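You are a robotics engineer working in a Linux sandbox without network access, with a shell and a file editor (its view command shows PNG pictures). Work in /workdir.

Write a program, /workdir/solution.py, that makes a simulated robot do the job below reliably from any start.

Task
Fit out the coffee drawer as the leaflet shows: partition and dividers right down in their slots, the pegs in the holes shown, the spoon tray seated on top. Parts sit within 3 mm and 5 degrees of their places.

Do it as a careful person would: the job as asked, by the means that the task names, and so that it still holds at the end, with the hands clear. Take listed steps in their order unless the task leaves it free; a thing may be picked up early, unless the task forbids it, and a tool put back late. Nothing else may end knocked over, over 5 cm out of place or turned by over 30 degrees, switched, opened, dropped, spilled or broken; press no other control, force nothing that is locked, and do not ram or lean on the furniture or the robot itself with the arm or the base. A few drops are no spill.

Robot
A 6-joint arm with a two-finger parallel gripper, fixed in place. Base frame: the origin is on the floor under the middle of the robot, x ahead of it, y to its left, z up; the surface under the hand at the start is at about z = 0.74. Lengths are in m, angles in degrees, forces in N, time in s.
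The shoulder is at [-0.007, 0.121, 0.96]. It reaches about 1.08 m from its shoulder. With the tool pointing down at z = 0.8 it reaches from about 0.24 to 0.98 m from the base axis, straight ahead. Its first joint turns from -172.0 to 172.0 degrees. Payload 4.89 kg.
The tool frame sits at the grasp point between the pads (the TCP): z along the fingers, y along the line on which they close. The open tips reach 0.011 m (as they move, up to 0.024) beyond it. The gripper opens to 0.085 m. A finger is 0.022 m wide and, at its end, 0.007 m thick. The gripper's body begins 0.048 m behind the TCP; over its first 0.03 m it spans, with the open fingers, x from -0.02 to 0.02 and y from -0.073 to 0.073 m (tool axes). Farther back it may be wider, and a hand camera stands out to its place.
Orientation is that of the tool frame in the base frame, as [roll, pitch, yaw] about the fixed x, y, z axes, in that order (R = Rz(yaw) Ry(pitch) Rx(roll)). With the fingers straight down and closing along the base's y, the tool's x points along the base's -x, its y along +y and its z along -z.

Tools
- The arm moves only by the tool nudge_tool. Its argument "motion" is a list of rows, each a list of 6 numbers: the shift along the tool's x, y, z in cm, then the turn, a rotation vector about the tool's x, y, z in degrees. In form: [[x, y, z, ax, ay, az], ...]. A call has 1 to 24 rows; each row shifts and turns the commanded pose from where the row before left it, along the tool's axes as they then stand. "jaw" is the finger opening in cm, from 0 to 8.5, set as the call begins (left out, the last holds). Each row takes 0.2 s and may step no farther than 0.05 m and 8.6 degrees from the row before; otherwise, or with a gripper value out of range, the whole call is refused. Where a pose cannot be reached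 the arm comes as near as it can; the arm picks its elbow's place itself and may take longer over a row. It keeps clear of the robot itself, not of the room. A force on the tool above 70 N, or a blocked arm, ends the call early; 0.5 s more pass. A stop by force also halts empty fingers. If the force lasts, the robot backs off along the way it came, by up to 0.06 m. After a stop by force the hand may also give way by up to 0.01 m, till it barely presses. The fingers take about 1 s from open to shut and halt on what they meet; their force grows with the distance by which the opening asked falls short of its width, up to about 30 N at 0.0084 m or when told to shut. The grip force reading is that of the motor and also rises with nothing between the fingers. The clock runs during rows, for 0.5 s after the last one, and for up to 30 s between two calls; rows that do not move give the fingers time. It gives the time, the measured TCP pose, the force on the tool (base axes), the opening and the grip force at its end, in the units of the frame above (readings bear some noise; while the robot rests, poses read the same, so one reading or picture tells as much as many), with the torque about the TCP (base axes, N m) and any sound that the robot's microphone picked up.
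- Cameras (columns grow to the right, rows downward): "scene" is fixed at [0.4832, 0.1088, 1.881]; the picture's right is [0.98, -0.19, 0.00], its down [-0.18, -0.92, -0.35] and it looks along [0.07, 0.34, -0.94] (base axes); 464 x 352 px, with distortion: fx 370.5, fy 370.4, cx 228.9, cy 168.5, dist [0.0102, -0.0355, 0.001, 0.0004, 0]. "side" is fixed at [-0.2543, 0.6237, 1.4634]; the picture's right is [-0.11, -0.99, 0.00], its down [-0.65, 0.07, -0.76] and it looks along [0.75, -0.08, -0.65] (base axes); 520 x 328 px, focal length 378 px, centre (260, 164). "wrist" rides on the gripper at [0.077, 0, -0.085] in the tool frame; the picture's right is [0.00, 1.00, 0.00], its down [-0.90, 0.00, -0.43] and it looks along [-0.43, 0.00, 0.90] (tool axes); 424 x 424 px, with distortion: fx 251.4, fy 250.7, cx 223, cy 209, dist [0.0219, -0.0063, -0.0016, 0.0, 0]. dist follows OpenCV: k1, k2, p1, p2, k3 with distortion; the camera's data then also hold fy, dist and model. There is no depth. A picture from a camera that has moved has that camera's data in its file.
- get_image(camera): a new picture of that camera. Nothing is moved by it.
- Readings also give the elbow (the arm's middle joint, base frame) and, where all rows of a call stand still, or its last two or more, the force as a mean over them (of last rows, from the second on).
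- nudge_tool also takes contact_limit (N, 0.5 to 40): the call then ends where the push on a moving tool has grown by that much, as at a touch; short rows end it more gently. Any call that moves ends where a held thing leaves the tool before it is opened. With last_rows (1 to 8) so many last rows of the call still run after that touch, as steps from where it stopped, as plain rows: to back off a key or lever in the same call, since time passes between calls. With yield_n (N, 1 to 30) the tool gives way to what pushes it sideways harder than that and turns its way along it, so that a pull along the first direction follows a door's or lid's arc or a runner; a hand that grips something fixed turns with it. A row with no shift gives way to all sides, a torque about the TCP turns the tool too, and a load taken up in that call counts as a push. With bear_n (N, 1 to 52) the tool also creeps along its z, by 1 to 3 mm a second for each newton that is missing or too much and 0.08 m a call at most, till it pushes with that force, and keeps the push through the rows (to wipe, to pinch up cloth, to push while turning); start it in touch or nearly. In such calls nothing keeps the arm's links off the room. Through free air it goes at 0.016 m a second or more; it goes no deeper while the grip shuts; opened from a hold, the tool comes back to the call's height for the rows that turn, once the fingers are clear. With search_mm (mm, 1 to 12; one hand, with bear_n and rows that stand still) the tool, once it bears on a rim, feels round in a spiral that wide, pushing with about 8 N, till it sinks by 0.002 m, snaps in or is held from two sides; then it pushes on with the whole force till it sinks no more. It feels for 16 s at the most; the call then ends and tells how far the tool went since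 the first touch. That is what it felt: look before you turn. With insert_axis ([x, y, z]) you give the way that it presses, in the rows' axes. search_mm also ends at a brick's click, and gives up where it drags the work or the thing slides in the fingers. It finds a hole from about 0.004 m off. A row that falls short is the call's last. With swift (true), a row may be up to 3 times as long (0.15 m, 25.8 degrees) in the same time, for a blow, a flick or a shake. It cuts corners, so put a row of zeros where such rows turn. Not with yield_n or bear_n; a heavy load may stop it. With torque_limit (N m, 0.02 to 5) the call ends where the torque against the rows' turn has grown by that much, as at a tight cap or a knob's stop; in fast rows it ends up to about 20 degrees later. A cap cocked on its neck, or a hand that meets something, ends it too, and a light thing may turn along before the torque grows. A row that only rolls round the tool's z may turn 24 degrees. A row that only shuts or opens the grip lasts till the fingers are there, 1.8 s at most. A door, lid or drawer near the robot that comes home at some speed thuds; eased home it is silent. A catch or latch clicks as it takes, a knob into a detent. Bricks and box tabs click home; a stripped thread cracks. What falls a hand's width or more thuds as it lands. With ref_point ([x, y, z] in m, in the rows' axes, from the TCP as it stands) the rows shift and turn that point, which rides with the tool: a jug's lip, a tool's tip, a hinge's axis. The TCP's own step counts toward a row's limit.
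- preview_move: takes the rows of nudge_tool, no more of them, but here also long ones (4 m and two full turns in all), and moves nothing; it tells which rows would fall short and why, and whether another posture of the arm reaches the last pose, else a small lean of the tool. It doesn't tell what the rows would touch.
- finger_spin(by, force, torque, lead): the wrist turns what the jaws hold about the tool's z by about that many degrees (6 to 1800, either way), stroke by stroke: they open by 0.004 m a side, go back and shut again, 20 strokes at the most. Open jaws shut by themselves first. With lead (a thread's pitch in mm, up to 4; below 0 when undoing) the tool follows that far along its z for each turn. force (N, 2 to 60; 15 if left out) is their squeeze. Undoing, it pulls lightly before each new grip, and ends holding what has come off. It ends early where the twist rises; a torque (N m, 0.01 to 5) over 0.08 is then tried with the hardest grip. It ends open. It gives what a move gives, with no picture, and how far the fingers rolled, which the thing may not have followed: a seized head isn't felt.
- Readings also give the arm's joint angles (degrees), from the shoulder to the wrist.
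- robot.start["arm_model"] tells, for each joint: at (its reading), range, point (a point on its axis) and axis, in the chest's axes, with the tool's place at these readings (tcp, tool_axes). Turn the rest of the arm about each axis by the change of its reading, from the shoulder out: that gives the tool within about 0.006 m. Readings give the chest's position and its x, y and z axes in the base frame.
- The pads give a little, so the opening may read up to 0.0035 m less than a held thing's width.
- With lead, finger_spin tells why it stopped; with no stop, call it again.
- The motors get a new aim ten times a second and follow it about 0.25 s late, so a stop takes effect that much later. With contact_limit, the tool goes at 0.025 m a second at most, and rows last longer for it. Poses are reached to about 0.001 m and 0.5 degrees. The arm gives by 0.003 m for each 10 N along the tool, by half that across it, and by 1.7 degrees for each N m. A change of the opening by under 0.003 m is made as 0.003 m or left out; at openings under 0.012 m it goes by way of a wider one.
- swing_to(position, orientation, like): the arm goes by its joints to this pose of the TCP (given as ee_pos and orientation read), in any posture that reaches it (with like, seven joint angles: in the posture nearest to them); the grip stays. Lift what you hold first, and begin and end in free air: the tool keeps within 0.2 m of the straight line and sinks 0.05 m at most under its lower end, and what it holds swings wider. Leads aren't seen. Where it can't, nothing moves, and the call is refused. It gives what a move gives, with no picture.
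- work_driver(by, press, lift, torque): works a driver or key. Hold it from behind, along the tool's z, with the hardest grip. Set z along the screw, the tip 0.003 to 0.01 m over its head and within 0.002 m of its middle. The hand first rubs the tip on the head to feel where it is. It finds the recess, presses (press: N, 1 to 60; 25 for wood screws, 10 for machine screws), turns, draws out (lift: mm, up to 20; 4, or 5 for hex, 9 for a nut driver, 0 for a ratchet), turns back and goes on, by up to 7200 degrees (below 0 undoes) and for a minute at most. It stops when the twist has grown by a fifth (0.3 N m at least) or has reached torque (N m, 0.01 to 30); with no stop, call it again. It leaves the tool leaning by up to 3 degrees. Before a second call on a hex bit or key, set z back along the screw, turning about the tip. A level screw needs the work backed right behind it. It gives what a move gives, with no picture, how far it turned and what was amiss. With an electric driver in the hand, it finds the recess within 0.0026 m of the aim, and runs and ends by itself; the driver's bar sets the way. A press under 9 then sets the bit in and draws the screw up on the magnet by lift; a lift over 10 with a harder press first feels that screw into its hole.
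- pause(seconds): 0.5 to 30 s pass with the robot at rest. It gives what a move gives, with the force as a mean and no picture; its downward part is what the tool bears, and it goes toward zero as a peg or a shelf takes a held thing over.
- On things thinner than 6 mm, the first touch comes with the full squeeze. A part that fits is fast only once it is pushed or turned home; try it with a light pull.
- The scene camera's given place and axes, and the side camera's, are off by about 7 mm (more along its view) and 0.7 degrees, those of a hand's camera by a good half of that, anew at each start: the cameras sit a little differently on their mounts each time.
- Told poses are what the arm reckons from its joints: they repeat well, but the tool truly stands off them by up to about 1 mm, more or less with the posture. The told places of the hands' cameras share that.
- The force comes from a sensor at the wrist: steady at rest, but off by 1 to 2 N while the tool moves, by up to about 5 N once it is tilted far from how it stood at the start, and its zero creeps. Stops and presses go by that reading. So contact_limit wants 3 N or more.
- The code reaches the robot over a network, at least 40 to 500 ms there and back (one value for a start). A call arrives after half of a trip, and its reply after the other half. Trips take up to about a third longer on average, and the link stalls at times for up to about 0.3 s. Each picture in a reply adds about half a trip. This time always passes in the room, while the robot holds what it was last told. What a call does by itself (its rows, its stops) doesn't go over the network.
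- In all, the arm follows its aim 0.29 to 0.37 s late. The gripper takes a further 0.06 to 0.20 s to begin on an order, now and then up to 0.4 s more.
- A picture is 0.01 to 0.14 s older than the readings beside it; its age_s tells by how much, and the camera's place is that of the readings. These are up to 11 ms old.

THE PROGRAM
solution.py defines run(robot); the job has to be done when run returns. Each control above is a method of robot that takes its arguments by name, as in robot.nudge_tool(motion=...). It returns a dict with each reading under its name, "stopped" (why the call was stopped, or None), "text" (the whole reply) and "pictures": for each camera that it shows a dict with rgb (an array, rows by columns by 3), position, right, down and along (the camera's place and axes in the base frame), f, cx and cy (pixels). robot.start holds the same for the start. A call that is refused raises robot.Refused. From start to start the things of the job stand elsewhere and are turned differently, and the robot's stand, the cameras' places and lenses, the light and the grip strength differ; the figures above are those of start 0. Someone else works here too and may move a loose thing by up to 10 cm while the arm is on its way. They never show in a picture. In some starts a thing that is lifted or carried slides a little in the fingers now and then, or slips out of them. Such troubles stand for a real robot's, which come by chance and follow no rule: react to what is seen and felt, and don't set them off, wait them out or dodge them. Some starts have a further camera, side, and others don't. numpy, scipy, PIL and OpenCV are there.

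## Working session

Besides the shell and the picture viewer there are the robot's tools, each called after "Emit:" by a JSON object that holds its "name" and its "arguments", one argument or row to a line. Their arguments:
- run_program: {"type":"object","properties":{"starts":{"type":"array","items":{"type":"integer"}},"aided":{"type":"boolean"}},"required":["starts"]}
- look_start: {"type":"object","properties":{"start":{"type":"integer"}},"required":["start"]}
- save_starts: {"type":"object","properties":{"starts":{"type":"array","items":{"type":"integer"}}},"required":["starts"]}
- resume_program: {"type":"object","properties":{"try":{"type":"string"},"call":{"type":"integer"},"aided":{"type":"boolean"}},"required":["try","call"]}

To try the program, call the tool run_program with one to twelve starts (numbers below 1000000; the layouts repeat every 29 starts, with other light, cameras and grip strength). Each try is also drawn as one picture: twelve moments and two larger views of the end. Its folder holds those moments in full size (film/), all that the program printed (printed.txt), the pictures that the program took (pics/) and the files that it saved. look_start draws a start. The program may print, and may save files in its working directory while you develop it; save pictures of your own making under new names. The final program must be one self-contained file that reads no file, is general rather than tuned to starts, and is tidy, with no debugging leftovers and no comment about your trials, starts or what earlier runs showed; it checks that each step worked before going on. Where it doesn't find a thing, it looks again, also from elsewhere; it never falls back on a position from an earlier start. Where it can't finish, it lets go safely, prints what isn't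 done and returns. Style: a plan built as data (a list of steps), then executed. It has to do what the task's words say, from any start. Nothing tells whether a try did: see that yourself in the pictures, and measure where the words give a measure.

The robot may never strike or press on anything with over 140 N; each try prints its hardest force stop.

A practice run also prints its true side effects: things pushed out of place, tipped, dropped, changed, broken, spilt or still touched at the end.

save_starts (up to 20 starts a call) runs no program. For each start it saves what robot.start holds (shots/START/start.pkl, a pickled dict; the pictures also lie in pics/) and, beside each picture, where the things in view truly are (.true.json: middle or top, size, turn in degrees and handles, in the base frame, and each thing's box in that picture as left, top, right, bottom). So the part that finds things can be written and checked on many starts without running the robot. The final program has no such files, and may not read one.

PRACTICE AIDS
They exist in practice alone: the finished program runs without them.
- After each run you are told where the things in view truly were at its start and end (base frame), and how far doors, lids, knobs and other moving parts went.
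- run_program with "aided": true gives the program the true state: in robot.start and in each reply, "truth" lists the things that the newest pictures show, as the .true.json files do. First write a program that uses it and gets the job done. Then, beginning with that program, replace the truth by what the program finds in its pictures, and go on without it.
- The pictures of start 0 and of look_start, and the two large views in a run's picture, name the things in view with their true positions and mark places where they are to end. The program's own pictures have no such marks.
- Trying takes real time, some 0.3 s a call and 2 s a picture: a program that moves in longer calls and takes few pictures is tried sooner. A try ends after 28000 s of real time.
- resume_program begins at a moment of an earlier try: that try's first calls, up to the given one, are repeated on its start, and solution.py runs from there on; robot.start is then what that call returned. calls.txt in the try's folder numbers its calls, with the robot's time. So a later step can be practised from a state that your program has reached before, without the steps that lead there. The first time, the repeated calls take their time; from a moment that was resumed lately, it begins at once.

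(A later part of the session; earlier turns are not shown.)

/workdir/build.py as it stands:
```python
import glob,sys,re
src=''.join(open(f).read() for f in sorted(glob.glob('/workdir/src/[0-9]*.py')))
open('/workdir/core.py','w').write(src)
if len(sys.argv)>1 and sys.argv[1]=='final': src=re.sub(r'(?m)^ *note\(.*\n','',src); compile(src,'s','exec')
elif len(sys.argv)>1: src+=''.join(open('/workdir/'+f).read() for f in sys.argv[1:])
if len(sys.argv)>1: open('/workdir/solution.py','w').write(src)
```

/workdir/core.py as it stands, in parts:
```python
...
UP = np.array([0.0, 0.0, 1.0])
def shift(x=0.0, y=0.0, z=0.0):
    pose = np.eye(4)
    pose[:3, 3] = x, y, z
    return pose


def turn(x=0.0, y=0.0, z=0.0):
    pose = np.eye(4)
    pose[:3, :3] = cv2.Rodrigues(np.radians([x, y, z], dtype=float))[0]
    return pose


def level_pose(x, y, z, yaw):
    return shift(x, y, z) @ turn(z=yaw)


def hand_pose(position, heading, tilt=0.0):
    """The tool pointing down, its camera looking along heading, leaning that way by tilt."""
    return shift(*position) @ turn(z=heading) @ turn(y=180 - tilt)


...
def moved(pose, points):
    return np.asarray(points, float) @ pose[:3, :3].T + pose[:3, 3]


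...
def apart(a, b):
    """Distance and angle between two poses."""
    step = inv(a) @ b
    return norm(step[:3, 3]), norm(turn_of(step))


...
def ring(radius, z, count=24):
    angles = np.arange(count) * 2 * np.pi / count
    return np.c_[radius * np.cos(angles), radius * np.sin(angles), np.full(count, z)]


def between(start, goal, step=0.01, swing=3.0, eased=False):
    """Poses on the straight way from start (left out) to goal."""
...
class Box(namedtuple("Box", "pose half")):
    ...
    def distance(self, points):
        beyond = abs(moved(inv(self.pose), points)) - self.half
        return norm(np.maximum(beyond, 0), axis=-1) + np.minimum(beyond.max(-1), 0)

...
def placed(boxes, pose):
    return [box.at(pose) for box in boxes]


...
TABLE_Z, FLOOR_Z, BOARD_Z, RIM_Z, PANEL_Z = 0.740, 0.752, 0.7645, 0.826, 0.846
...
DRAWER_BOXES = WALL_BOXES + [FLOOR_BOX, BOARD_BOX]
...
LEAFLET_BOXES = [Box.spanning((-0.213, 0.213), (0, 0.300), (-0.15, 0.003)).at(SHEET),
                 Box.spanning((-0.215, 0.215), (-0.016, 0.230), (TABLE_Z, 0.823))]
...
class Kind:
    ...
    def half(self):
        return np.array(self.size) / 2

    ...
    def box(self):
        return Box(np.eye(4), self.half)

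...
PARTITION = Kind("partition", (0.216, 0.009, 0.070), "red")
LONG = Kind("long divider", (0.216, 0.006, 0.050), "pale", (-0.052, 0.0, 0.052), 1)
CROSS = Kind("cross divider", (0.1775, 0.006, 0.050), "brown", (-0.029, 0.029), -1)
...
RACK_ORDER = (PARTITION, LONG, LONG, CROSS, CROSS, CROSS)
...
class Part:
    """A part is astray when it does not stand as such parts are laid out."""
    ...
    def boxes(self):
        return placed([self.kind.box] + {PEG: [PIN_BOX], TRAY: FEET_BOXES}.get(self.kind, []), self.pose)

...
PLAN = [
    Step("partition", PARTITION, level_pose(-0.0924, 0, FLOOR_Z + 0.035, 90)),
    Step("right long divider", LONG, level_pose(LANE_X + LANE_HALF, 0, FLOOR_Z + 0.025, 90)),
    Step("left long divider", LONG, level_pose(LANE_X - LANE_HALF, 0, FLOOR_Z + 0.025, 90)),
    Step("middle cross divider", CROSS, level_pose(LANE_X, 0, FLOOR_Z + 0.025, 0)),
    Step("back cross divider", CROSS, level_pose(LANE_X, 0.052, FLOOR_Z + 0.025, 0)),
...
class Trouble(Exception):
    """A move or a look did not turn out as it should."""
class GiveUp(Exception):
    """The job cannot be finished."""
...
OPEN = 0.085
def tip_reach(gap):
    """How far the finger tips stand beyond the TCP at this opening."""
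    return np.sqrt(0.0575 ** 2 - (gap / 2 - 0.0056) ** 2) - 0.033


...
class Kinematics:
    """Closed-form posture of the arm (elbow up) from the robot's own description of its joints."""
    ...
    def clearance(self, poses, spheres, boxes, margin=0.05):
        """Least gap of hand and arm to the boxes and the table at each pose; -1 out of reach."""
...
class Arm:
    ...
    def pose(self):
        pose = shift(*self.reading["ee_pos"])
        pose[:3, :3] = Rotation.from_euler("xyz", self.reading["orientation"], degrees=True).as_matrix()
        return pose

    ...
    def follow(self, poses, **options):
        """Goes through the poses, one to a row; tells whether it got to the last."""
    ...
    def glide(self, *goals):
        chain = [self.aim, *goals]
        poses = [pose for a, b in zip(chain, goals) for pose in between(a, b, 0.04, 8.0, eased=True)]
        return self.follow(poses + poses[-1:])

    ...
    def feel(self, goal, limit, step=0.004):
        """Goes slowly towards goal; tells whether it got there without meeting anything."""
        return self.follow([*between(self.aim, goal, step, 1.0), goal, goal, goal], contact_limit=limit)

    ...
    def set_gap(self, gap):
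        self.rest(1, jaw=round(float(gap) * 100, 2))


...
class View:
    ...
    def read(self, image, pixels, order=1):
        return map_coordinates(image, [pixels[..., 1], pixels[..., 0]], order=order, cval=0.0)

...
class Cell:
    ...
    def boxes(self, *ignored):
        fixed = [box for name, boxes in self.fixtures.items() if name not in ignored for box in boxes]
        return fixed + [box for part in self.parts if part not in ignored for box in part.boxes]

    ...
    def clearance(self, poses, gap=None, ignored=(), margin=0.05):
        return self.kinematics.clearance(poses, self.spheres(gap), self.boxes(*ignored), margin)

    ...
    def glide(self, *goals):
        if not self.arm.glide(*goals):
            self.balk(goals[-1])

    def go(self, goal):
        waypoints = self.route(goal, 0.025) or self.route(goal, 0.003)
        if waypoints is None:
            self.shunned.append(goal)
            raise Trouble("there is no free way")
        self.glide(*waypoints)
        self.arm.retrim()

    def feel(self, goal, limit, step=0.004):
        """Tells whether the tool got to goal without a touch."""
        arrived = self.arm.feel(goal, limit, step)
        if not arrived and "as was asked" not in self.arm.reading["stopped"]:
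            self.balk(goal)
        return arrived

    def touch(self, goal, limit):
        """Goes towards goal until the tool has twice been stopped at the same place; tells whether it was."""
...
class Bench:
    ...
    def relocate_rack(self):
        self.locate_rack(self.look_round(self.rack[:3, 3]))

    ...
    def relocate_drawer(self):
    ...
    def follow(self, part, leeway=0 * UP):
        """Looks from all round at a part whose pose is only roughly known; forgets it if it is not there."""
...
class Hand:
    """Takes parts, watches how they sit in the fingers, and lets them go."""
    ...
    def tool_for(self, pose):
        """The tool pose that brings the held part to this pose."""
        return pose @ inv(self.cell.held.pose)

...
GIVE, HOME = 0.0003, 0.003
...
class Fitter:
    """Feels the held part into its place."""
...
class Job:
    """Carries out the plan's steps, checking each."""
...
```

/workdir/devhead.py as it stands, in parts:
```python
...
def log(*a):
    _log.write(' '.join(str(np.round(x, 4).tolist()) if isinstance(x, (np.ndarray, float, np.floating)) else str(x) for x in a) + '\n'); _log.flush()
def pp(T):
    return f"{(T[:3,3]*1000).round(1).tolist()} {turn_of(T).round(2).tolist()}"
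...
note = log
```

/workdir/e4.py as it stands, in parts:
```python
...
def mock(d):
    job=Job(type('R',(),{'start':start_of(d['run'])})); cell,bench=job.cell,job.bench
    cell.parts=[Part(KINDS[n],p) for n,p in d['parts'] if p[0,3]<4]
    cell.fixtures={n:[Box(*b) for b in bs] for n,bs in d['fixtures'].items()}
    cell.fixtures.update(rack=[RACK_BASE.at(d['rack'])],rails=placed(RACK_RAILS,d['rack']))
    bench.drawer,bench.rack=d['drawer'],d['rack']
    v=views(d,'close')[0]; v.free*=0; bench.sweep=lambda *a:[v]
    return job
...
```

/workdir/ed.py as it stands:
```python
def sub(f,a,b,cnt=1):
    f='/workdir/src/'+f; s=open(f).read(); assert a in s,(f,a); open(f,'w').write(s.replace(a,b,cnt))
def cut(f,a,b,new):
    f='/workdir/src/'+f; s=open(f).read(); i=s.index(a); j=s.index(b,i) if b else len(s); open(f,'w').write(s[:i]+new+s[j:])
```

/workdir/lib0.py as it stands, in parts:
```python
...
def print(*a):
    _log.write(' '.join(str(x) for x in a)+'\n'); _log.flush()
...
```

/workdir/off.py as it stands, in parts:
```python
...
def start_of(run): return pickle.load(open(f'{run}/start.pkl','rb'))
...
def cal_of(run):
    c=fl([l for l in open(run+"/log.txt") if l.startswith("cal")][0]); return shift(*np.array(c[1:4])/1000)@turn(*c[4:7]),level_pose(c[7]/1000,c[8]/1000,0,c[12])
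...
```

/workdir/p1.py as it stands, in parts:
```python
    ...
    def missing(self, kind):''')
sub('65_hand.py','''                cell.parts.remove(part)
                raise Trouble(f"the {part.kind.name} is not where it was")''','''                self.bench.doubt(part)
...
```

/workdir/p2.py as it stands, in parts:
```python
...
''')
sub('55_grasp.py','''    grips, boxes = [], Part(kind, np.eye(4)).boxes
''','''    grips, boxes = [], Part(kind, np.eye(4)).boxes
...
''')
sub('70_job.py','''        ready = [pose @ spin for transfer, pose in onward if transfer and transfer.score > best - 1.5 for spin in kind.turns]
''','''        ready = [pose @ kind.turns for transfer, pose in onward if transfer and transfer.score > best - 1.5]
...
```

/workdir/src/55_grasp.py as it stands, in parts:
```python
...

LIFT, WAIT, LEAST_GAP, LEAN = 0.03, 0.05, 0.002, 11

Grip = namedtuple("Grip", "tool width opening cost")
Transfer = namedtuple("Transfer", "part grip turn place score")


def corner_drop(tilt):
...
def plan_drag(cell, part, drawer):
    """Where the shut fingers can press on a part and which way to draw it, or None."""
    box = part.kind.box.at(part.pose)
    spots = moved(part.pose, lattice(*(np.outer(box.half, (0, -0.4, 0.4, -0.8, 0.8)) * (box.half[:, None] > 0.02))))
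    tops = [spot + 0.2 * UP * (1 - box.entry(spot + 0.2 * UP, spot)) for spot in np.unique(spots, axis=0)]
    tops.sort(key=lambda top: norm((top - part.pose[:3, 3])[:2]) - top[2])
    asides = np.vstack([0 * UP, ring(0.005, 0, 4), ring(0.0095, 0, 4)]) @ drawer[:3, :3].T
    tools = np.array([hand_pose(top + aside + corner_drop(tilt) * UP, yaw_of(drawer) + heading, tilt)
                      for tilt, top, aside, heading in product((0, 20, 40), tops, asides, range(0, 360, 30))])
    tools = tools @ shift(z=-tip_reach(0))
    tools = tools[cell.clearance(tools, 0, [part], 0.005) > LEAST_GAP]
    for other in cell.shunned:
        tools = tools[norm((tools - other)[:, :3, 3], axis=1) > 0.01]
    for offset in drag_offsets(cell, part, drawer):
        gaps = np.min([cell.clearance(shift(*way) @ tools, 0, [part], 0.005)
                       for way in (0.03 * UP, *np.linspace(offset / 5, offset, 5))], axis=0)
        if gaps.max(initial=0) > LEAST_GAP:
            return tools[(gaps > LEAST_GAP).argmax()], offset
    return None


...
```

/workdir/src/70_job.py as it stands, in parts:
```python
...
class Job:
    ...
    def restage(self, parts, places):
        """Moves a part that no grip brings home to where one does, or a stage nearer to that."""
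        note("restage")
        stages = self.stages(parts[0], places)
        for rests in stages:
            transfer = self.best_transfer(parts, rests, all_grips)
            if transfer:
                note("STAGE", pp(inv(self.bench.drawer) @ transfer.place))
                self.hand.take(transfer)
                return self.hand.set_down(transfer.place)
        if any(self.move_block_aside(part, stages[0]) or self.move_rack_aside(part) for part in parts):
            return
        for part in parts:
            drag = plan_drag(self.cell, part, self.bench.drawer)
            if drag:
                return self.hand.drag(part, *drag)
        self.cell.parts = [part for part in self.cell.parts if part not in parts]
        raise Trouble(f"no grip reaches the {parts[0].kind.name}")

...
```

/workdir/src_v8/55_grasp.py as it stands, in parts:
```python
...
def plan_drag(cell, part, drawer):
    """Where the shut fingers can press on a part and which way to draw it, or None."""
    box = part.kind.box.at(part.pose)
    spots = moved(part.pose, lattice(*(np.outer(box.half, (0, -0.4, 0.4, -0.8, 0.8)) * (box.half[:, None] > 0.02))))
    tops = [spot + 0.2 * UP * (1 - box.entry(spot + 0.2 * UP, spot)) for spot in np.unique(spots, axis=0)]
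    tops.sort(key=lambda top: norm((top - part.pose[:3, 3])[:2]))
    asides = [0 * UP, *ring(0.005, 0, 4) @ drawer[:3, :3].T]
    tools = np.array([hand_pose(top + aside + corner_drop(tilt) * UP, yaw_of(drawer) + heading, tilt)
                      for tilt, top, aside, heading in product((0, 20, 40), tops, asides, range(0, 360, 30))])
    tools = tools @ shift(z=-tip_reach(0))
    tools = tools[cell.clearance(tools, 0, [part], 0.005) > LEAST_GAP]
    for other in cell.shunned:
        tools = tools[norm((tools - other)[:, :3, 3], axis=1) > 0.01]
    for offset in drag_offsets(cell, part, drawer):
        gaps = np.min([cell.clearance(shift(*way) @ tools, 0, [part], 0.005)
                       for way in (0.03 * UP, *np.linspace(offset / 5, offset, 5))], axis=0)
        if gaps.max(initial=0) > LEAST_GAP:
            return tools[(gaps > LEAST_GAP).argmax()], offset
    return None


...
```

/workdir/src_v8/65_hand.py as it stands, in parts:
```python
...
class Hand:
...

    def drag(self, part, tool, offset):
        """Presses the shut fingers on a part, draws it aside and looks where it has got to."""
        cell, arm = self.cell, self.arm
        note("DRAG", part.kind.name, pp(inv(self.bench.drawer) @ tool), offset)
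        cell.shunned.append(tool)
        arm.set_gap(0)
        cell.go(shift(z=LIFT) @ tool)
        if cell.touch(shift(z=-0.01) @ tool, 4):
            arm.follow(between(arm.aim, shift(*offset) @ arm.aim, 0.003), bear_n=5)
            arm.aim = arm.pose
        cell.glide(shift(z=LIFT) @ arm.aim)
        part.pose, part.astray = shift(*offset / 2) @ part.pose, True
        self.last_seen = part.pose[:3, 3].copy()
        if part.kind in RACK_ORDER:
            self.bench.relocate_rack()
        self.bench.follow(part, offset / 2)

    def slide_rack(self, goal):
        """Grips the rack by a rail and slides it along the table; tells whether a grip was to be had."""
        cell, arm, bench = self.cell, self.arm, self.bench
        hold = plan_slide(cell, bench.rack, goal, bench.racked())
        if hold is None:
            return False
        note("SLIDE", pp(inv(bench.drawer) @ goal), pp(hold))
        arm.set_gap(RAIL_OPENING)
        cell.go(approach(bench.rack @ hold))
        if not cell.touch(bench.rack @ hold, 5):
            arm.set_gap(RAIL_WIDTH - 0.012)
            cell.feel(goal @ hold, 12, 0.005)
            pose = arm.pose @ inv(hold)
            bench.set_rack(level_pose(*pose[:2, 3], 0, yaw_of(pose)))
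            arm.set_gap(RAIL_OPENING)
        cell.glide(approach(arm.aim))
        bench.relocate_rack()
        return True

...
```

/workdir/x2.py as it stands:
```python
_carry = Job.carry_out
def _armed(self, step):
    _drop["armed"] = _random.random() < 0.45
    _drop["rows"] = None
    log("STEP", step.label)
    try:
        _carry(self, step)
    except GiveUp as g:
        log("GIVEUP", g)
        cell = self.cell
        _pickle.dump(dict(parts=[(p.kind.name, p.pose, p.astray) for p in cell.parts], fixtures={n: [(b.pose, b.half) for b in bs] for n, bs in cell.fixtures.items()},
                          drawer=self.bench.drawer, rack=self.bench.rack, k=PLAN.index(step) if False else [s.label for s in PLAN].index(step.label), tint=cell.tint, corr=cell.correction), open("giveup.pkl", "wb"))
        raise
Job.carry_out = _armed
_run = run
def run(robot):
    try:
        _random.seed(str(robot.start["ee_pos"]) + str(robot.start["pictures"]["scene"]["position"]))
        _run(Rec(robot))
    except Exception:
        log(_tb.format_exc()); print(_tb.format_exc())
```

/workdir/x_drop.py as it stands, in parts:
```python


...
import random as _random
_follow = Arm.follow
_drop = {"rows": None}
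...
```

```bash
cd /workdir; cat > p.py <<'E'
from ed import *
sub('55_grasp.py','''    asides = np.vstack([0 * UP, ring(0.005, 0, 4), ring(0.0095, 0, 4)]) @ drawer[:3, :3].T
''','''    asides = [0 * UP, *ring(0.005, 0, 4) @ drawer[:3, :3].T]
''')
sub('55_grasp.py','''Transfer = namedtuple("Transfer", "part grip turn place score")
''','''Transfer = namedtuple("Transfer", "part grip turn place score")
Drag = namedtuple("Drag", "part tool opening offset")
''')
sub('55_grasp.py','''            return tools[(gaps > LEAST_GAP).argmax()], offset
    return None
''','''            return Drag(part, tools[(gaps > LEAST_GAP).argmax()], 0, offset)
    return None


def plan_topple(cell, plate):
    """How a finger tip can draw a standing plate over by its top edge, or None.  An open hand straddles a wall."""
    middle, (along, _, upward) = plate.pose[:3, 3], plate.pose[:3, :3].T
    if plate.kind not in RACK_ORDER or abs(upward[2]) < 0.8:
        return None
    away = max((side * np.cross(along, UP) for side in (1, -1)),
               key=lambda way: min(box.distance(middle + 0.02 * way) for box in cell.boxes(plate)))
    edge = middle + np.sign(upward[2]) * plate.kind.half[2] * upward + plate.kind.half[1] * away
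    hands = [(opening, spin, 0) for opening in (OPEN, 0.05) for spin in (90, -90)]
    hands += [(0, spin, sign * tilt) for tilt in (0, 10, 20) for spin, sign in ((0, -1), (180, 1))]
    for overlap, (opening, spin, tilt), aside in product(np.arange(0.006, 0.0015, -0.001), hands, TOPPLE_SPOTS):
        tip = edge + aside * along - (overlap + (opening / 2 or -0.011)) * away
        tool = hand_pose(tip, np.degrees(np.arctan2(away[1], away[0])) + spin, tilt) @ shift(z=-tip_reach(opening))
        way = [shift(*offset) @ tool for offset in (LIFT * UP, *np.linspace(0, 0.035 * away, 4))]
        untried = all(apart(tool, other)[0] > 0.01 for other in cell.shunned)
        if untried and cell.clearance(way, opening, [plate], 0.005).min() > 0.001:
            return Drag(plate, tool, opening, 0.035 * away)
    return None
''')
sub('55_grasp.py','''LIFT, WAIT, LEAST_GAP, LEAN = 0.03, 0.05, 0.002, 11
''','''LIFT, WAIT, LEAST_GAP, LEAN = 0.03, 0.05, 0.002, 11
TOPPLE_SPOTS = (0, -0.026, 0.026, -0.05, 0.05)
''')
cut('65_hand.py','    def drag(self, part, tool, offset):','    def slide_rack','''    def drag(self, part, tool, opening, offset):
        """Presses on a part, draws it aside and looks where it, and what it may have pushed, has got to."""
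        cell, arm = self.cell, self.arm
        note("DRAG", part.kind.name, pp(inv(self.bench.drawer) @ tool), opening, offset)
        cell.shunned.append(tool)
        arm.set_gap(opening)
        cell.go(shift(z=LIFT) @ tool)
        if cell.touch(shift(z=-0.01) @ tool, 4):
            arm.follow(between(arm.aim, shift(*offset) @ arm.aim, 0.003), bear_n=5)
            arm.aim = arm.pose
        cell.glide(shift(z=LIFT) @ arm.aim)
        part.pose, part.astray = shift(*offset / 2) @ part.pose, True
        self.last_seen = part.pose[:3, 3].copy()
        self.bench.relocate_drawer()
        if part.kind in RACK_ORDER:
            self.bench.relocate_rack()
        self.bench.follow(part, offset / 2)

''')
sub('70_job.py','''            drag = plan_drag(self.cell, part, self.bench.drawer)
            if drag:
                return self.hand.drag(part, *drag)
''','''            drag = plan_topple(self.cell, part) or plan_drag(self.cell, part, self.bench.drawer)
            if drag:
                return self.hand.drag(*drag)
''')
E
python3 p.py; python3 build.py; cat > e13.py <<'E'
from e4 import *
job=mock(ALL[0]); cell,bench=job.cell,job.bench
for run in ('runs/038_start66','runs/038_start61','runs/038_start70','runs/038_start68'):
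  K=cell.kinematics=Kinematics(start_of(run)); _,D=cal_of(run); bench.drawer=D
  cell.fixtures=dict(drawer=placed(DRAWER_BOXES,D),leaflet=placed(LEAFLET_BOXES,D@level_pose(-.1026,.1497,0,3.4)))
  print(run)
  for kind,nfit in ((PARTITION,0),(LONG,2),(CROSS,3),(CROSS,5)):
    cell.parts=[Part(s.kind,D@s.place) for s in PLAN[:nfit]]; out=[]
    for where,x0,z0,sg in (('out',-.2845,TABLE_Z,-1),('in',-.2727,FLOOR_Z,1)):
      if where=='in' and nfit>3: continue
      for lean in (0,10,23,30,36):
        h=kind.half; a=np.radians(lean)
        x=x0+sg*(h[2]*np.sin(a)+h[1]*np.cos(a)); z=z0+h[2]*np.cos(a)+h[1]*np.sin(a)
        p=Part(kind,D@shift(x,0.004,z)@turn(y=-sg*lean)@turn(z=90),True); t0=time.time()
        d=plan_topple(cell,p)
        if d:
            T=inv(D)@d.tool; out.append(f"{where}{lean}:g{d.opening*1000:.0f} t{np.degrees(np.arccos(min(1,-T[2,2]))):.0f} x{(T[0,3]-x0)*1000+(sg*d.opening*500):.1f}")
        else: out.append(f"{where}{lean}:-")
    print(' ',kind.name[:5],nfit,' | '.join(out),f'{time.time()-t0:.1f}s')
E
python3 e13.py
```

```text
runs/038_start66
  parti 0 out0:g85 t0 x-3.0 | out10:g85 t0 x-2.9 | out23:g85 t0 x-2.6 | out30:g85 t0 x-2.4 | out36:g85 t0 x-2.1 | in0:g85 t0 x3.0 | in10:g85 t0 x2.9 | in23:g85 t0 x2.6 | in30:g85 t0 x2.4 | in36:g85 t0 x2.1 0.0s
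  long  2 out0:g0 t20 x-19.3 | out10:g0 t20 x-19.2 | out23:g0 t20 x-19.0 | out30:g0 t20 x-19.9 | out36:g0 t20 x-19.7 | in0:g0 t20 x19.3 | in10:g0 t20 x19.2 | in23:g0 t20 x19.0 | in30:g0 t20 x19.9 | in36:g0 t20 x19.7 0.1s
  cross 3 out0:g0 t20 x-19.3 | out10:g0 t20 x-19.2 | out23:g0 t20 x-19.0 | out30:g0 t20 x-19.9 | out36:g0 t20 x-19.7 | in0:g85 t0 x2.0 | in10:g85 t0 x2.0 | in23:g85 t0 x1.8 | in30:g85 t0 x1.6 | in36:g85 t0 x1.4 0.1s
  cross 5 out0:g0 t20 x-19.3 | out10:g0 t20 x-19.2 | out23:g0 t20 x-19.0 | out30:g0 t20 x-19.9 | out36:g0 t20 x-19.7 0.1s
runs/038_start61
  parti 0 out0:g85 t0 x-3.0 | out10:g85 t0 x-2.9 | out23:g85 t0 x-2.6 | out30:g85 t0 x-2.4 | out36:g85 t0 x-2.1 | in0:g85 t0 x3.0 | in10:g85 t0 x2.9 | in23:g85 t0 x2.6 | in30:g85 t0 x2.4 | in36:g85 t0 x2.1 0.0s
  long  2 out0:g0 t20 x-19.3 | out10:g0 t20 x-19.2 | out23:g0 t20 x-19.0 | out30:g0 t20 x-19.9 | out36:g0 t20 x-19.7 | in0:g0 t20 x19.3 | in10:g0 t20 x19.2 | in23:g0 t20 x19.0 | in30:g0 t20 x19.9 | in36:g0 t20 x19.7 0.1s
  cross 3 out0:g0 t20 x-19.3 | out10:g0 t20 x-19.2 | out23:g0 t20 x-19.0 | out30:g0 t20 x-19.9 | out36:g0 t20 x-19.7 | in0:g85 t0 x2.0 | in10:g85 t0 x2.0 | in23:g85 t0 x1.8 | in30:g85 t0 x1.6 | in36:g85 t0 x1.4 0.1s
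  cross 5 out0:g0 t20 x-19.3 | out10:g0 t20 x-19.2 | out23:g0 t20 x-19.0 | out30:g0 t20 x-19.9 | out36:g0 t20 x-19.7 0.1s
runs/038_start70
  parti 0 out0:g85 t0 x-3.0 | out10:g85 t0 x-2.9 | out23:g85 t0 x-2.6 | out30:g85 t0 x-2.4 | out36:g85 t0 x-2.1 | in0:g85 t0 x3.0 | in10:g85 t0 x2.9 | in23:g85 t0 x2.6 | in30:g85 t0 x2.4 | in36:g85 t0 x2.1 0.0s
  long  2 out0:g0 t20 x-19.3 | out10:g0 t20 x-19.2 | out23:g0 t20 x-19.0 | out30:g0 t20 x-19.9 | out36:g0 t20 x-19.7 | in0:g0 t20 x19.3 | in10:g0 t20 x19.2 | in23:g0 t20 x19.0 | in30:g0 t20 x19.9 | in36:g0 t20 x19.7 0.1s
  cross 3 out0:g0 t20 x-19.3 | out10:g0 t20 x-19.2 | out23:g0 t20 x-19.0 | out30:g0 t20 x-19.9 | out36:g0 t20 x-19.7 | in0:g85 t0 x2.0 | in10:g85 t0 x2.0 | in23:g85 t0 x1.8 | in30:g85 t0 x1.6 | in36:g85 t0 x1.4 0.1s
  cross 5 out0:g0 t20 x-19.3 | out10:g0 t20 x-19.2 | out23:g0 t20 x-19.0 | out30:g0 t20 x-19.9 | out36:g0 t20 x-19.7 0.1s
runs/038_start68
  parti 0 out0:g85 t0 x-3.0 | out10:g85 t0 x-2.9 | out23:g85 t0 x-2.6 | out30:g85 t0 x-2.4 | out36:g85 t0 x-2.1 | in0:g85 t0 x3.0 | in10:g85 t0 x2.9 | in23:g85 t0 x2.6 | in30:g85 t0 x2.4 | in36:g85 t0 x2.1 0.0s
  long  2 out0:g0 t20 x-19.3 | out10:g0 t20 x-19.2 | out23:g0 t20 x-19.0 | out30:g0 t20 x-19.9 | out36:g0 t20 x-19.7 | in0:g0 t20 x19.3 | in10:g0 t20 x19.2 | in23:g0 t20 x19.0 | in30:g0 t20 x19.9 | in36:g0 t20 x19.7 0.1s
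  cross 3 out0:g0 t20 x-19.3 | out10:g0 t20 x-19.2 | out23:g0 t20 x-19.0 | out30:g0 t20 x-19.9 | out36:g0 t20 x-19.7 | in0:g85 t0 x2.0 | in10:g85 t0 x2.0 | in23:g85 t0 x1.8 | in30:g85 t0 x1.6 | in36:g85 t0 x1.4 0.1s
  cross 5 out0:g0 t20 x-19.3 | out10:g0 t20 x-19.2 | out23:g0 t20 x-19.0 | out30:g0 t20 x-19.9 | out36:g0 t20 x-19.7 0.1s
```

```bash
cd /workdir; cat > p.py <<'E'
from ed import *
sub('55_grasp.py','''    for overlap, (opening, spin, tilt), aside in product(np.arange(0.006, 0.0015, -0.001), hands, TOPPLE_SPOTS):
''','''    for (opening, spin, tilt), overlap, aside in product(hands, (0.006, 0.005, 0.004, 0.003), TOPPLE_SPOTS):
''')
E
python3 p.py; python3 build.py; sed -i "s/for run in ('runs\/038_start66',.*/for run in ('runs\/038_start66',):/" e13.py; python3 e13.py
cat > x4.py <<'E'


# practice: lean plates on the left wall, from outside or inside
_level = Fitter.level
_count = {}
def _leaning_level(self):
    kind = self.cell.held.kind
    step = len(self.hand.bench.fitted)
    if step in _WHICH and step not in _count:
        _count[step] = 1
        bench, hand = self.hand.bench, self.hand
        rest = bench.drawer @ level_pose(_random.uniform(-0.2845, -0.2745), _random.uniform(-0.01, 0.01), RIM_Z, 90) @ shift(z=kind.half[2] + _random.uniform(0.01, 0.045))
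        self.cell.go(hand.tool_for(rest))
        self.arm.set_gap(0.02); self.cell.glide(shift(z=0.06) @ self.arm.aim); self.arm.set_gap(0); log("DROP")
        raise Trouble("practice drop")
    _level(self)
Fitter.level = _leaning_level
_lift2 = Hand.lift_clear
def _quiet(self):
    _drop["armed"] = False
    _lift2(self)
Hand.lift_clear = _quiet
_WHICH = (0, 1, 2)
_carry2 = Job.carry_out
def _short(self, step):
    if len(self.bench.fitted) >= 3:
        raise GiveUp("practice over")
    _carry2(self, step)
Job.carry_out = _short
E
python3 build.py devhead.py x_drop.py x2.py x4.py; python3 lint.py
cat > dr.sh <<'E'
for r in "$@"; do echo == $r; python3 lg.py runs/$r - | grep -E '^(DRAG|FOUND|NOT F|SLIDE|LOST|TROUBLE|GIVE|Stop|Trace)' | grep -v 'practice' | sed -E 's/(FOUND.*[0-9]) \[[^]]*\] \[[^]]*\]$/\1/; s/ divider//; s/\.[0-9]([],])/\1/g; s/\.[0-9]{2}([],])/\1/g' | cut -c1-100; done
E
```

```text
runs/038_start66
  parti 0 out0:g85 t0 x-3.0 | out10:g85 t0 x-2.9 | out23:g85 t0 x-2.6 | out30:g85 t0 x-2.4 | out36:g85 t0 x-2.1 | in0:g85 t0 x3.0 | in10:g85 t0 x2.9 | in23:g85 t0 x2.6 | in30:g85 t0 x2.4 | in36:g85 t0 x2.1 0.0s
  long  2 out0:g85 t0 x-2.0 | out10:g85 t0 x-2.0 | out23:g85 t0 x-1.8 | out30:g85 t0 x-1.6 | out36:g0 t10 x-17.6 | in0:g85 t0 x2.0 | in10:g85 t0 x2.0 | in23:g85 t0 x1.8 | in30:g85 t0 x1.6 | in36:g85 t0 x1.4 0.0s
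  cross 3 out0:g50 t0 x-2.0 | out10:g50 t0 x-2.0 | out23:g50 t0 x-1.8 | out30:g50 t0 x-1.6 | out36:g0 t10 x-17.6 | in0:g85 t0 x2.0 | in10:g85 t0 x2.0 | in23:g85 t0 x1.8 | in30:g85 t0 x1.6 | in36:g85 t0 x1.4 0.0s
  cross 5 out0:g50 t0 x-2.0 | out10:g50 t0 x-2.0 | out23:g50 t0 x-1.8 | out30:g50 t0 x-1.6 | out36:g0 t10 x-17.6 0.2s
unknown attrs ['SIGNS']
unused ['_b', '_time'] []
```

Emit:
{"name": "run_program", "arguments": {
  "starts": [66,61,70,68],
  "aided": true
}}

```text
start 66: the program ran to its end; ended at 600 s after 292 calls; force stops 0; side effects: none; picture: runs/039_start66/film.png
truly, at the start (base frame, m): coffee drawer middle [0.516, 0.427, 0.793], turned -41.0 degrees; drawer partition middle [0.329, 0.618, 0.781], turned 26.0 degrees; long divider middle [0.313, 0.65, 0.771], turned 26.0 degrees; long divider middle [0.297, 0.683, 0.771], turned 26.0 degrees; cross divider middle [0.281, 0.715, 0.771], turned 26.0 degrees; cross divider middle [0.265, 0.747, 0.771], turned 26.0 degrees; cross divider middle [0.249, 0.78, 0.771], turned 26.0 degrees; saucer peg middle [0.702, 0.172, 0.774], turned -113.0 degrees; saucer peg middle [0.765, 0.29, 0.783], turned -43.0 degrees; saucer peg middle [0.845, 0.228, 0.774], turned 57.0 degrees; saucer peg middle [0.893, 0.403, 0.774], turned 69.0 degrees; spoon tray middle [0.81, 0.06, 0.754], turned 180.0 degrees
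truly, at the end (base frame, m): coffee drawer middle [0.516, 0.427, 0.793], turned -41.0 degrees; drawer partition middle [0.534, 0.449, 0.787], turned 50.0 degrees; long divider middle [0.485, 0.491, 0.777], turned 49.0 degrees; long divider middle [0.441, 0.529, 0.777], turned 49.0 degrees; cross divider middle [0.281, 0.715, 0.771], turned 26.0 degrees; cross divider middle [0.265, 0.748, 0.771], turned 26.0 degrees; cross divider middle [0.249, 0.78, 0.771], turned 26.0 degrees; saucer peg middle [0.702, 0.172, 0.774], turned -113.0 degrees; saucer peg middle [0.765, 0.29, 0.783], turned -43.0 degrees; saucer peg middle [0.845, 0.228, 0.774], turned 57.0 degrees; saucer peg middle [0.893, 0.403, 0.774], turned 69.0 degrees; spoon tray middle [0.81, 0.06, 0.754], turned 180.0 degrees; slotted divider holder middle [0.289, 0.699, 0.75], turned -64.0 degrees; leaflet middle [0.681, 0.645, 0.949], turned -37.0 degrees
partition: practice drop
right long divider: practice drop
left long divider: stopped in row 1: the held thing left the tool; the commanded pose is now the measured one
Stopped: practice over
Not done: middle cross divider, back cross divider, front cross divider, back left peg, back right peg, front left peg, front right peg, spoon tray

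start 61: the program ran to its end; ended at 982 s after 423 calls; force stops 0; side effects: none; picture: runs/039_start61/film.png
truly, at the start (base frame, m): coffee drawer middle [0.661, -0.064, 0.793], turned -82.0 degrees; drawer partition middle [0.683, 0.21, 0.781], turned 18.0 degrees; long divider middle [0.672, 0.244, 0.771], turned 18.0 degrees; long divider middle [0.661, 0.278, 0.771], turned 18.0 degrees; cross divider middle [0.65, 0.312, 0.771], turned 18.0 degrees; cross divider middle [0.639, 0.347, 0.771], turned 18.0 degrees; cross divider middle [0.628, 0.381, 0.771], turned 18.0 degrees; saucer peg middle [0.465, -0.379, 0.774], turned -107.0 degrees; saucer peg middle [0.566, -0.375, 0.774], turned 170.0 degrees; saucer peg middle [0.864, -0.349, 0.774], turned 117.0 degrees; saucer peg middle [0.89, -0.292, 0.774], turned -102.0 degrees; spoon tray middle [0.695, -0.489, 0.754], turned -70.0 degrees; slotted divider holder middle [0.656, 0.295, 0.75], turned -72.0 degrees
truly, at the end (base frame, m): coffee drawer middle [0.661, -0.064, 0.793], turned -82.0 degrees; drawer partition middle [0.689, -0.06, 0.787], turned 8.0 degrees; long divider middle [0.68, 0.005, 0.777], turned 8.0 degrees; long divider middle [0.671, 0.062, 0.777], turned 8.0 degrees; cross divider middle [0.648, 0.311, 0.771], turned 18.0 degrees; cross divider middle [0.637, 0.345, 0.771], turned 18.0 degrees; cross divider middle [0.626, 0.379, 0.771], turned 18.0 degrees; saucer peg middle [0.465, -0.379, 0.774], turned -107.0 degrees; saucer peg middle [0.566, -0.375, 0.774], turned 170.0 degrees; saucer peg middle [0.864, -0.349, 0.774], turned 117.0 degrees; saucer peg middle [0.89, -0.292, 0.774], turned -102.0 degrees; spoon tray middle [0.695, -0.489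, 0.754], turned -70.0 degrees; slotted divider holder middle [0.653, 0.294, 0.75], turned -72.0 degrees
partition: practice drop
right long divider: practice drop
left long divider: practice drop
Stopped: practice over
Not done: middle cross divider, back cross divider, front cross divider, back left peg, back right peg, front left peg, front right peg, spoon tray

start 70: the program ran to its end; ended at 680 s after 291 calls; force stops 0; side effects: none; picture: runs/039_start70/film.png
truly, at the start (base frame, m): coffee drawer middle [0.466, -0.568, 0.793], turned -132.0 degrees; drawer partition middle [0.557, -0.287, 0.781], turned -40.0 degrees; long divider middle [0.58, -0.26, 0.771], turned -40.0 degrees; long divider middle [0.604, -0.232, 0.771], turned -40.0 degrees; cross divider middle [0.627, -0.205, 0.771], turned -40.0 degrees; cross divider middle [0.65, -0.178, 0.771], turned -40.0 degrees; cross divider middle [0.673, -0.15, 0.771], turned -40.0 degrees; saucer peg middle [0.311, -0.737, 0.751], turned 85.0 degrees; saucer peg middle [0.247, -0.729, 0.783], turned -146.0 degrees; saucer peg middle [0.277, -0.774, 0.783], turned -146.0 degrees; saucer peg middle [0.467, -0.944, 0.774], turned 174.0 degrees; spoon tray middle [0.26, -1.001, 0.754], turned 31.0 degrees; slotted divider holder middle [0.615, -0.219, 0.75], turned -130.0 degrees
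truly, at the end (base frame, m): coffee drawer middle [0.466, -0.568, 0.793], turned -132.0 degrees; drawer partition middle [0.486, -0.587, 0.787], turned -42.0 degrees; long divider middle [0.53, -0.538, 0.777], turned -42.0 degrees; long divider middle [0.569, -0.494, 0.777], turned -42.0 degrees; cross divider middle [0.627, -0.205, 0.771], turned -40.0 degrees; cross divider middle [0.65, -0.178, 0.771], turned -40.0 degrees; cross divider middle [0.673, -0.15, 0.771], turned -40.0 degrees; saucer peg middle [0.311, -0.737, 0.751], turned 85.0 degrees; saucer peg middle [0.247, -0.729, 0.783], turned -146.0 degrees; saucer peg middle [0.277, -0.774, 0.783], turned -146.0 degrees; saucer peg middle [0.467, -0.944, 0.774], turned 174.0 degrees; spoon tray middle [0.26, -1.001, 0.754], turned 31.0 degrees; slotted divider holder middle [0.615, -0.219, 0.75], turned -130.0 degrees
partition: practice drop
right long divider: practice drop
left long divider: practice drop
Stopped: practice over
Not done: middle cross divider, back cross divider, front cross divider, back left peg, back right peg, front left peg, front right peg, spoon tray

start 68: the program ran to its end; ended at 630 s after 293 calls; force stops 0; side effects: none; picture: runs/039_start68/film.png
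truly, at the start (base frame, m): coffee drawer middle [0.584, 0.493, 0.793], turned -37.0 degrees; drawer partition middle [0.318, 0.602, 0.781], turned 57.0 degrees; long divider middle [0.287, 0.621, 0.771], turned 57.0 degrees; long divider middle [0.257, 0.641, 0.771], turned 57.0 degrees; cross divider middle [0.227, 0.661, 0.771], turned 57.0 degrees; cross divider middle [0.197, 0.68, 0.771], turned 57.0 degrees; cross divider middle [0.167, 0.7, 0.771], turned 57.0 degrees; saucer peg middle [0.658, 0.133, 0.774], turned -23.0 degrees; saucer peg middle [0.8, 0.311, 0.783], turned -35.0 degrees; saucer peg middle [0.831, 0.355, 0.783], turned -35.0 degrees; saucer peg middle [0.918, 0.445, 0.774], turned 22.0 degrees; spoon tray middle [0.836, 0.124, 0.754], turned -124.0 degrees
truly, at the end (base frame, m): coffee drawer middle [0.584, 0.493, 0.793], turned -37.0 degrees; drawer partition middle [0.6, 0.515, 0.787], turned 53.0 degrees; long divider middle [0.548, 0.554, 0.777], turned 53.0 degrees; long divider middle [0.502, 0.59, 0.777], turned 53.0 degrees; cross divider middle [0.227, 0.661, 0.771], turned 57.0 degrees; cross divider middle [0.197, 0.68, 0.771], turned 57.0 degrees; cross divider middle [0.167, 0.7, 0.771], turned 57.0 degrees; saucer peg middle [0.658, 0.133, 0.774], turned -23.0 degrees; saucer peg middle [0.8, 0.311, 0.783], turned -35.0 degrees; saucer peg middle [0.831, 0.355, 0.783], turned -35.0 degrees; saucer peg middle [0.918, 0.445, 0.774], turned 22.0 degrees; spoon tray middle [0.836, 0.124, 0.754], turned -124.0 degrees; slotted divider holder middle [0.242, 0.651, 0.75], turned -33.0 degrees
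partition: practice drop
right long divider: practice drop
left long divider: practice drop
Stopped: practice over
Not done: middle cross divider, back cross divider, front cross divider, back left peg, back right peg, front left peg, front right peg, spoon tray
```

```bash
cd /workdir; sh dr.sh 039_start66 039_start61 039_start70 039_start68
```

```text
== 039_start66
LOST partition [-275, -7, 965] [0, -0, 89]
FOUND partition [-275, 0, 860] [1, -0, 89] 0.8581
LOST long [-276, 3, 952] [0, -0, 90]
FOUND long [-276, 4, 851] [0, 0, 90] 0.6505
TROUBLE left long stopped in row 1: the held thing left the tool; the commanded pose is now the meas
LOST long [-424, 24, 800] [-0, 0, 66]
== 039_start61
LOST partition [-275, 6, 942] [-0, 0, 90]
FOUND partition [-275, 4, 859] [-0, 0, 89] 0.8679
LOST long [-276, -3, 927] [0, 0, 90]
FOUND long [-276, -4, 850] [-0, 0, -90] 0.5953
LOST long [-275, -8, 950] [-0, 0, 89]
FOUND long [-322, -1, 755] [85, 99, 56] 0.7894
SLIDE [-529, -20, 0] [0, 0, 100] [-69, -8, 775] [-116, 116, 20]
FOUND long [-323, -0, 743] [68, 78, 72] 0.9328
DRAG long [-323, -0, 770] [-0, 180, 0] 0 [0.0151, 0.037, 0]
FOUND long [-357, 18, 743] [65, 75, 75] 0.9444
FOUND long [40, -139, 846] [120, 12, 120] 0.5997
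FOUND long [99, -279, 764] [-0, -0, 59] 0.8862
SLIDE [-446, 14, 0] [0, 0, 100] [-69, -8, 775] [-116, 116, 20]
== 039_start70
LOST partition [-281, -6, 944] [0, -0, 90]
FOUND partition [-281, -7, 860] [0, 0, 90] 0.8494
LOST long [-280, -5, 941] [0, -0, 90]
FOUND long [-281, -5, 851] [0, -0, -89] 0.6371
LOST long [-278, 1, 937] [0, -0, 90]
FOUND long [-278, 1, 851] [-0, -0, 90] 0.6783
== 039_start68
LOST partition [-276, -2, 952] [-0, 0, 89]
FOUND partition [-276, -4, 860] [1, 0, 89] 0.8619
LOST long [-280, -8, 940] [0, -0, 90]
FOUND long [-280, -2, 851] [0, -1, -89] 0.6596
LOST long [-275, 8, 936] [-0, 0, 90]
FOUND long [-274, 8, 851] [0, -0, -89] 0.6406
```

```bash
cd /workdir; python3 - <<'E'
s=open('x4.py').read()
i=s.index('        rest = bench.drawer'); j=s.index('        raise Trouble("practice drop")')
s=s[:i]+'''        inside = _random.random() < 0.35
        sg, wall, z0 = (1, -0.2727, FLOOR_Z) if inside else (-1, -0.2845, TABLE_Z)
        x = wall + sg * _random.uniform(0.017, 0.031)
        top = z0 + 2 * kind.half[2]
        rest = bench.drawer @ level_pose(x, _random.uniform(-0.003, 0.003) + (0 if inside else 0.005), z0 + kind.half[2], 90)
        if inside:
            rest = rest @ turn(z=0)
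        tool = hand.tool_for(rest)
        tip = tool[2, 3] - tip_reach(0.006)
        tool = shift(z=max(0.788 - tip, 0.003)) @ tool
        self.cell.go(shift(z=0.10) @ tool); self.cell.feel(tool, 8)
        self.arm.set_gap(0.016); self.cell.glide(shift(z=0.07) @ self.arm.aim); self.arm.set_gap(0)
        def at(xx, z):
            pose = self.arm.aim.copy(); pose[:3, 3] = moved(bench.drawer, (xx, 0, z + tip_reach(0))); return pose
        reach = 0.0075 + kind.half[1]
        self.cell.glide(at(x + sg * (reach + 0.004), 0.85)); self.cell.feel(at(x + sg * (reach + 0.004), top - 0.004), 8)
        self.cell.feel(at(x + sg * (reach - 0.011), top - 0.004), 8); self.cell.glide(shift(z=0.08) @ self.arm.aim)
        log("DROP", x)
'''+s[j:]
s=s.replace("inside = _random.random() < 0.35","inside = kind is CROSS and step == 3 and _random.random() < 0")
s=s.replace("_WHICH = (0, 1, 2)","_WHICH = (0, 1, 2, 4)").replace("fitted) >= 3","fitted) >= 5")
open('x4.py','w').write(s)
E
python3 build.py devhead.py x_drop.py x2.py x4.py; python3 lint.py
```

```text
unknown attrs ['SIGNS']
unused ['_b', '_time'] []
```

Emit:
{"name": "run_program", "arguments": {
  "starts": [66,63,70],
  "aided": true
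}}

```text
start 66: the program ran to its end; ended at 2736 s after 1131 calls; force stops 0; side effects: none; picture: runs/040_start66/film.png
truly, at the start (base frame, m): coffee drawer middle [0.516, 0.427, 0.793], turned -41.0 degrees; drawer partition middle [0.329, 0.618, 0.781], turned 26.0 degrees; long divider middle [0.313, 0.65, 0.771], turned 26.0 degrees; long divider middle [0.297, 0.683, 0.771], turned 26.0 degrees; cross divider middle [0.281, 0.715, 0.771], turned 26.0 degrees; cross divider middle [0.265, 0.747, 0.771], turned 26.0 degrees; cross divider middle [0.249, 0.78, 0.771], turned 26.0 degrees; saucer peg middle [0.702, 0.172, 0.774], turned -113.0 degrees; saucer peg middle [0.765, 0.29, 0.783], turned -43.0 degrees; saucer peg middle [0.845, 0.228, 0.774], turned 57.0 degrees; saucer peg middle [0.893, 0.403, 0.774], turned 69.0 degrees; spoon tray middle [0.81, 0.06, 0.754], turned 180.0 degrees
truly, at the end (base frame, m): coffee drawer middle [0.518, 0.426, 0.793], turned -41.0 degrees; drawer partition middle [0.536, 0.446, 0.787], turned 49.0 degrees; long divider middle [0.487, 0.489, 0.777], turned -131.0 degrees; long divider middle [0.442, 0.527, 0.777], turned -131.0 degrees; cross divider middle [0.465, 0.508, 0.777], turned -41.0 degrees; cross divider middle [0.499, 0.547, 0.777], turned -41.0 degrees; cross divider middle [0.243, 0.778, 0.771], turned 28.0 degrees; saucer peg middle [0.702, 0.172, 0.774], turned -113.0 degrees; saucer peg middle [0.765, 0.29, 0.783], turned -43.0 degrees; saucer peg middle [0.845, 0.228, 0.774], turned 57.0 degrees; saucer peg middle [0.893, 0.403, 0.774], turned 69.0 degrees; spoon tray middle [0.81, 0.06, 0.754], turned 180.0 degrees; slotted divider holder middle [0.286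, 0.699, 0.75], turned -62.0 degrees
partition: practice drop
right long divider: practice drop
left long divider: practice drop
left long divider: stopped in row 6: the held thing left the tool; the commanded pose is now the measured one
back cross divider: practice drop
Stopped: practice over
Not done: front cross divider, back left peg, back right peg, front left peg, front right peg, spoon tray

start 63: the program ran to its end; ended at 3567 s after 1390 calls; force stops 0; side effects: none; picture: runs/040_start63/film.png
truly, at the start (base frame, m): coffee drawer middle [0.536, 0.449, 0.793], turned -39.0 degrees; drawer partition middle [0.285, 0.571, 0.781], turned 41.0 degrees; long divider middle [0.262, 0.598, 0.771], turned 41.0 degrees; long divider middle [0.238, 0.625, 0.771], turned 41.0 degrees; cross divider middle [0.215, 0.653, 0.771], turned 41.0 degrees; cross divider middle [0.191, 0.68, 0.771], turned 41.0 degrees; cross divider middle [0.168, 0.707, 0.771], turned 41.0 degrees; saucer peg middle [0.588, 0.147, 0.774], turned 3.0 degrees; saucer peg middle [0.694, 0.217, 0.783], turned -47.0 degrees; saucer peg middle [0.734, 0.254, 0.783], turned -47.0 degrees; saucer peg middle [0.86, 0.428, 0.774], turned 10.0 degrees; spoon tray middle [0.888, 0.25, 0.754], turned -21.0 degrees; drilled peg block middle [0.714, 0.235, 0.75], turned -47.0 degrees
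truly, at the end (base frame, m): coffee drawer middle [0.536, 0.449, 0.793], turned -39.0 degrees; drawer partition middle [0.555, 0.471, 0.787], turned 51.0 degrees; long divider middle [0.504, 0.511, 0.777], turned -129.0 degrees; long divider middle [0.458, 0.548, 0.777], turned -129.0 degrees; cross divider middle [0.481, 0.53, 0.777], turned -39.0 degrees; cross divider middle [0.514, 0.57, 0.777], turned -39.0 degrees; cross divider middle [0.166, 0.708, 0.771], turned 41.0 degrees; saucer peg middle [0.588, 0.147, 0.774], turned 3.0 degrees; saucer peg middle [0.694, 0.217, 0.783], turned -47.0 degrees; saucer peg middle [0.734, 0.254, 0.783], turned -47.0 degrees; saucer peg middle [0.86, 0.428, 0.774], turned 10.0 degrees; spoon tray middle [0.888, 0.25, 0.754], turned -21.0 degrees; slotted divider holder middle [0.225, 0.64, 0.75], turned -49.0 degrees
partition: practice drop
right long divider: stopped in row 3: the held thing left the tool; the commanded pose is now the measured one
right long divider: practice drop
right long divider: stopped in row 10: the held thing left the tool; the commanded pose is now the measured one
right long divider: stopped in row 7: the held thing left the tool; the commanded pose is now the measured one
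right long divider: the fingers missed the long divider
left long divider: practice drop
left long divider: the hand met something on its way to the long divider
left long divider: stopped in row 7: the held thing left the tool; the commanded pose is now the measured one
back cross divider: practice drop
Stopped: practice over
Not done: front cross divider, back left peg, back right peg, front left peg, front right peg, spoon tray

start 70: the program ran to its end; ended at 3479 s after 1294 calls; force stops 0; side effects: none; picture: runs/040_start70/film.png
truly, at the start (base frame, m): coffee drawer middle [0.466, -0.568, 0.793], turned -132.0 degrees; drawer partition middle [0.557, -0.287, 0.781], turned -40.0 degrees; long divider middle [0.58, -0.26, 0.771], turned -40.0 degrees; long divider middle [0.604, -0.232, 0.771], turned -40.0 degrees; cross divider middle [0.627, -0.205, 0.771], turned -40.0 degrees; cross divider middle [0.65, -0.178, 0.771], turned -40.0 degrees; cross divider middle [0.673, -0.15, 0.771], turned -40.0 degrees; saucer peg middle [0.311, -0.737, 0.751], turned 85.0 degrees; saucer peg middle [0.247, -0.729, 0.783], turned -146.0 degrees; saucer peg middle [0.277, -0.774, 0.783], turned -146.0 degrees; saucer peg middle [0.467, -0.944, 0.774], turned 174.0 degrees; spoon tray middle [0.26, -1.001, 0.754], turned 31.0 degrees; slotted divider holder middle [0.615, -0.219, 0.75], turned -130.0 degrees
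truly, at the end (base frame, m): coffee drawer middle [0.467, -0.567, 0.793], turned -132.0 degrees; drawer partition middle [0.487, -0.586, 0.787], turned 138.0 degrees; long divider middle [0.53, -0.538, 0.777], turned -42.0 degrees; long divider middle [0.569, -0.494, 0.777], turned -42.0 degrees; cross divider middle [0.55, -0.516, 0.777], turned -132.0 degrees; cross divider middle [0.589, -0.551, 0.777], turned 48.0 degrees; cross divider middle [0.673, -0.146, 0.771], turned -40.0 degrees; saucer peg middle [0.311, -0.737, 0.751], turned 85.0 degrees; saucer peg middle [0.247, -0.729, 0.783], turned -146.0 degrees; saucer peg middle [0.277, -0.774, 0.783], turned -146.0 degrees; saucer peg middle [0.467, -0.944, 0.774], turned 174.0 degrees; spoon tray middle [0.26, -1.001, 0.754], turned 31.0 degrees; slotted divider holder middle [0.616, -0.216, 0.75], turned -130.0 degrees
partition: practice drop
right long divider: practice drop
right long divider: the fingers missed the long divider
left long divider: practice drop
back cross divider: practice drop
Stopped: practice over
Not done: front cross divider, back left peg, back right peg, front left peg, front right peg, spoon tray
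```

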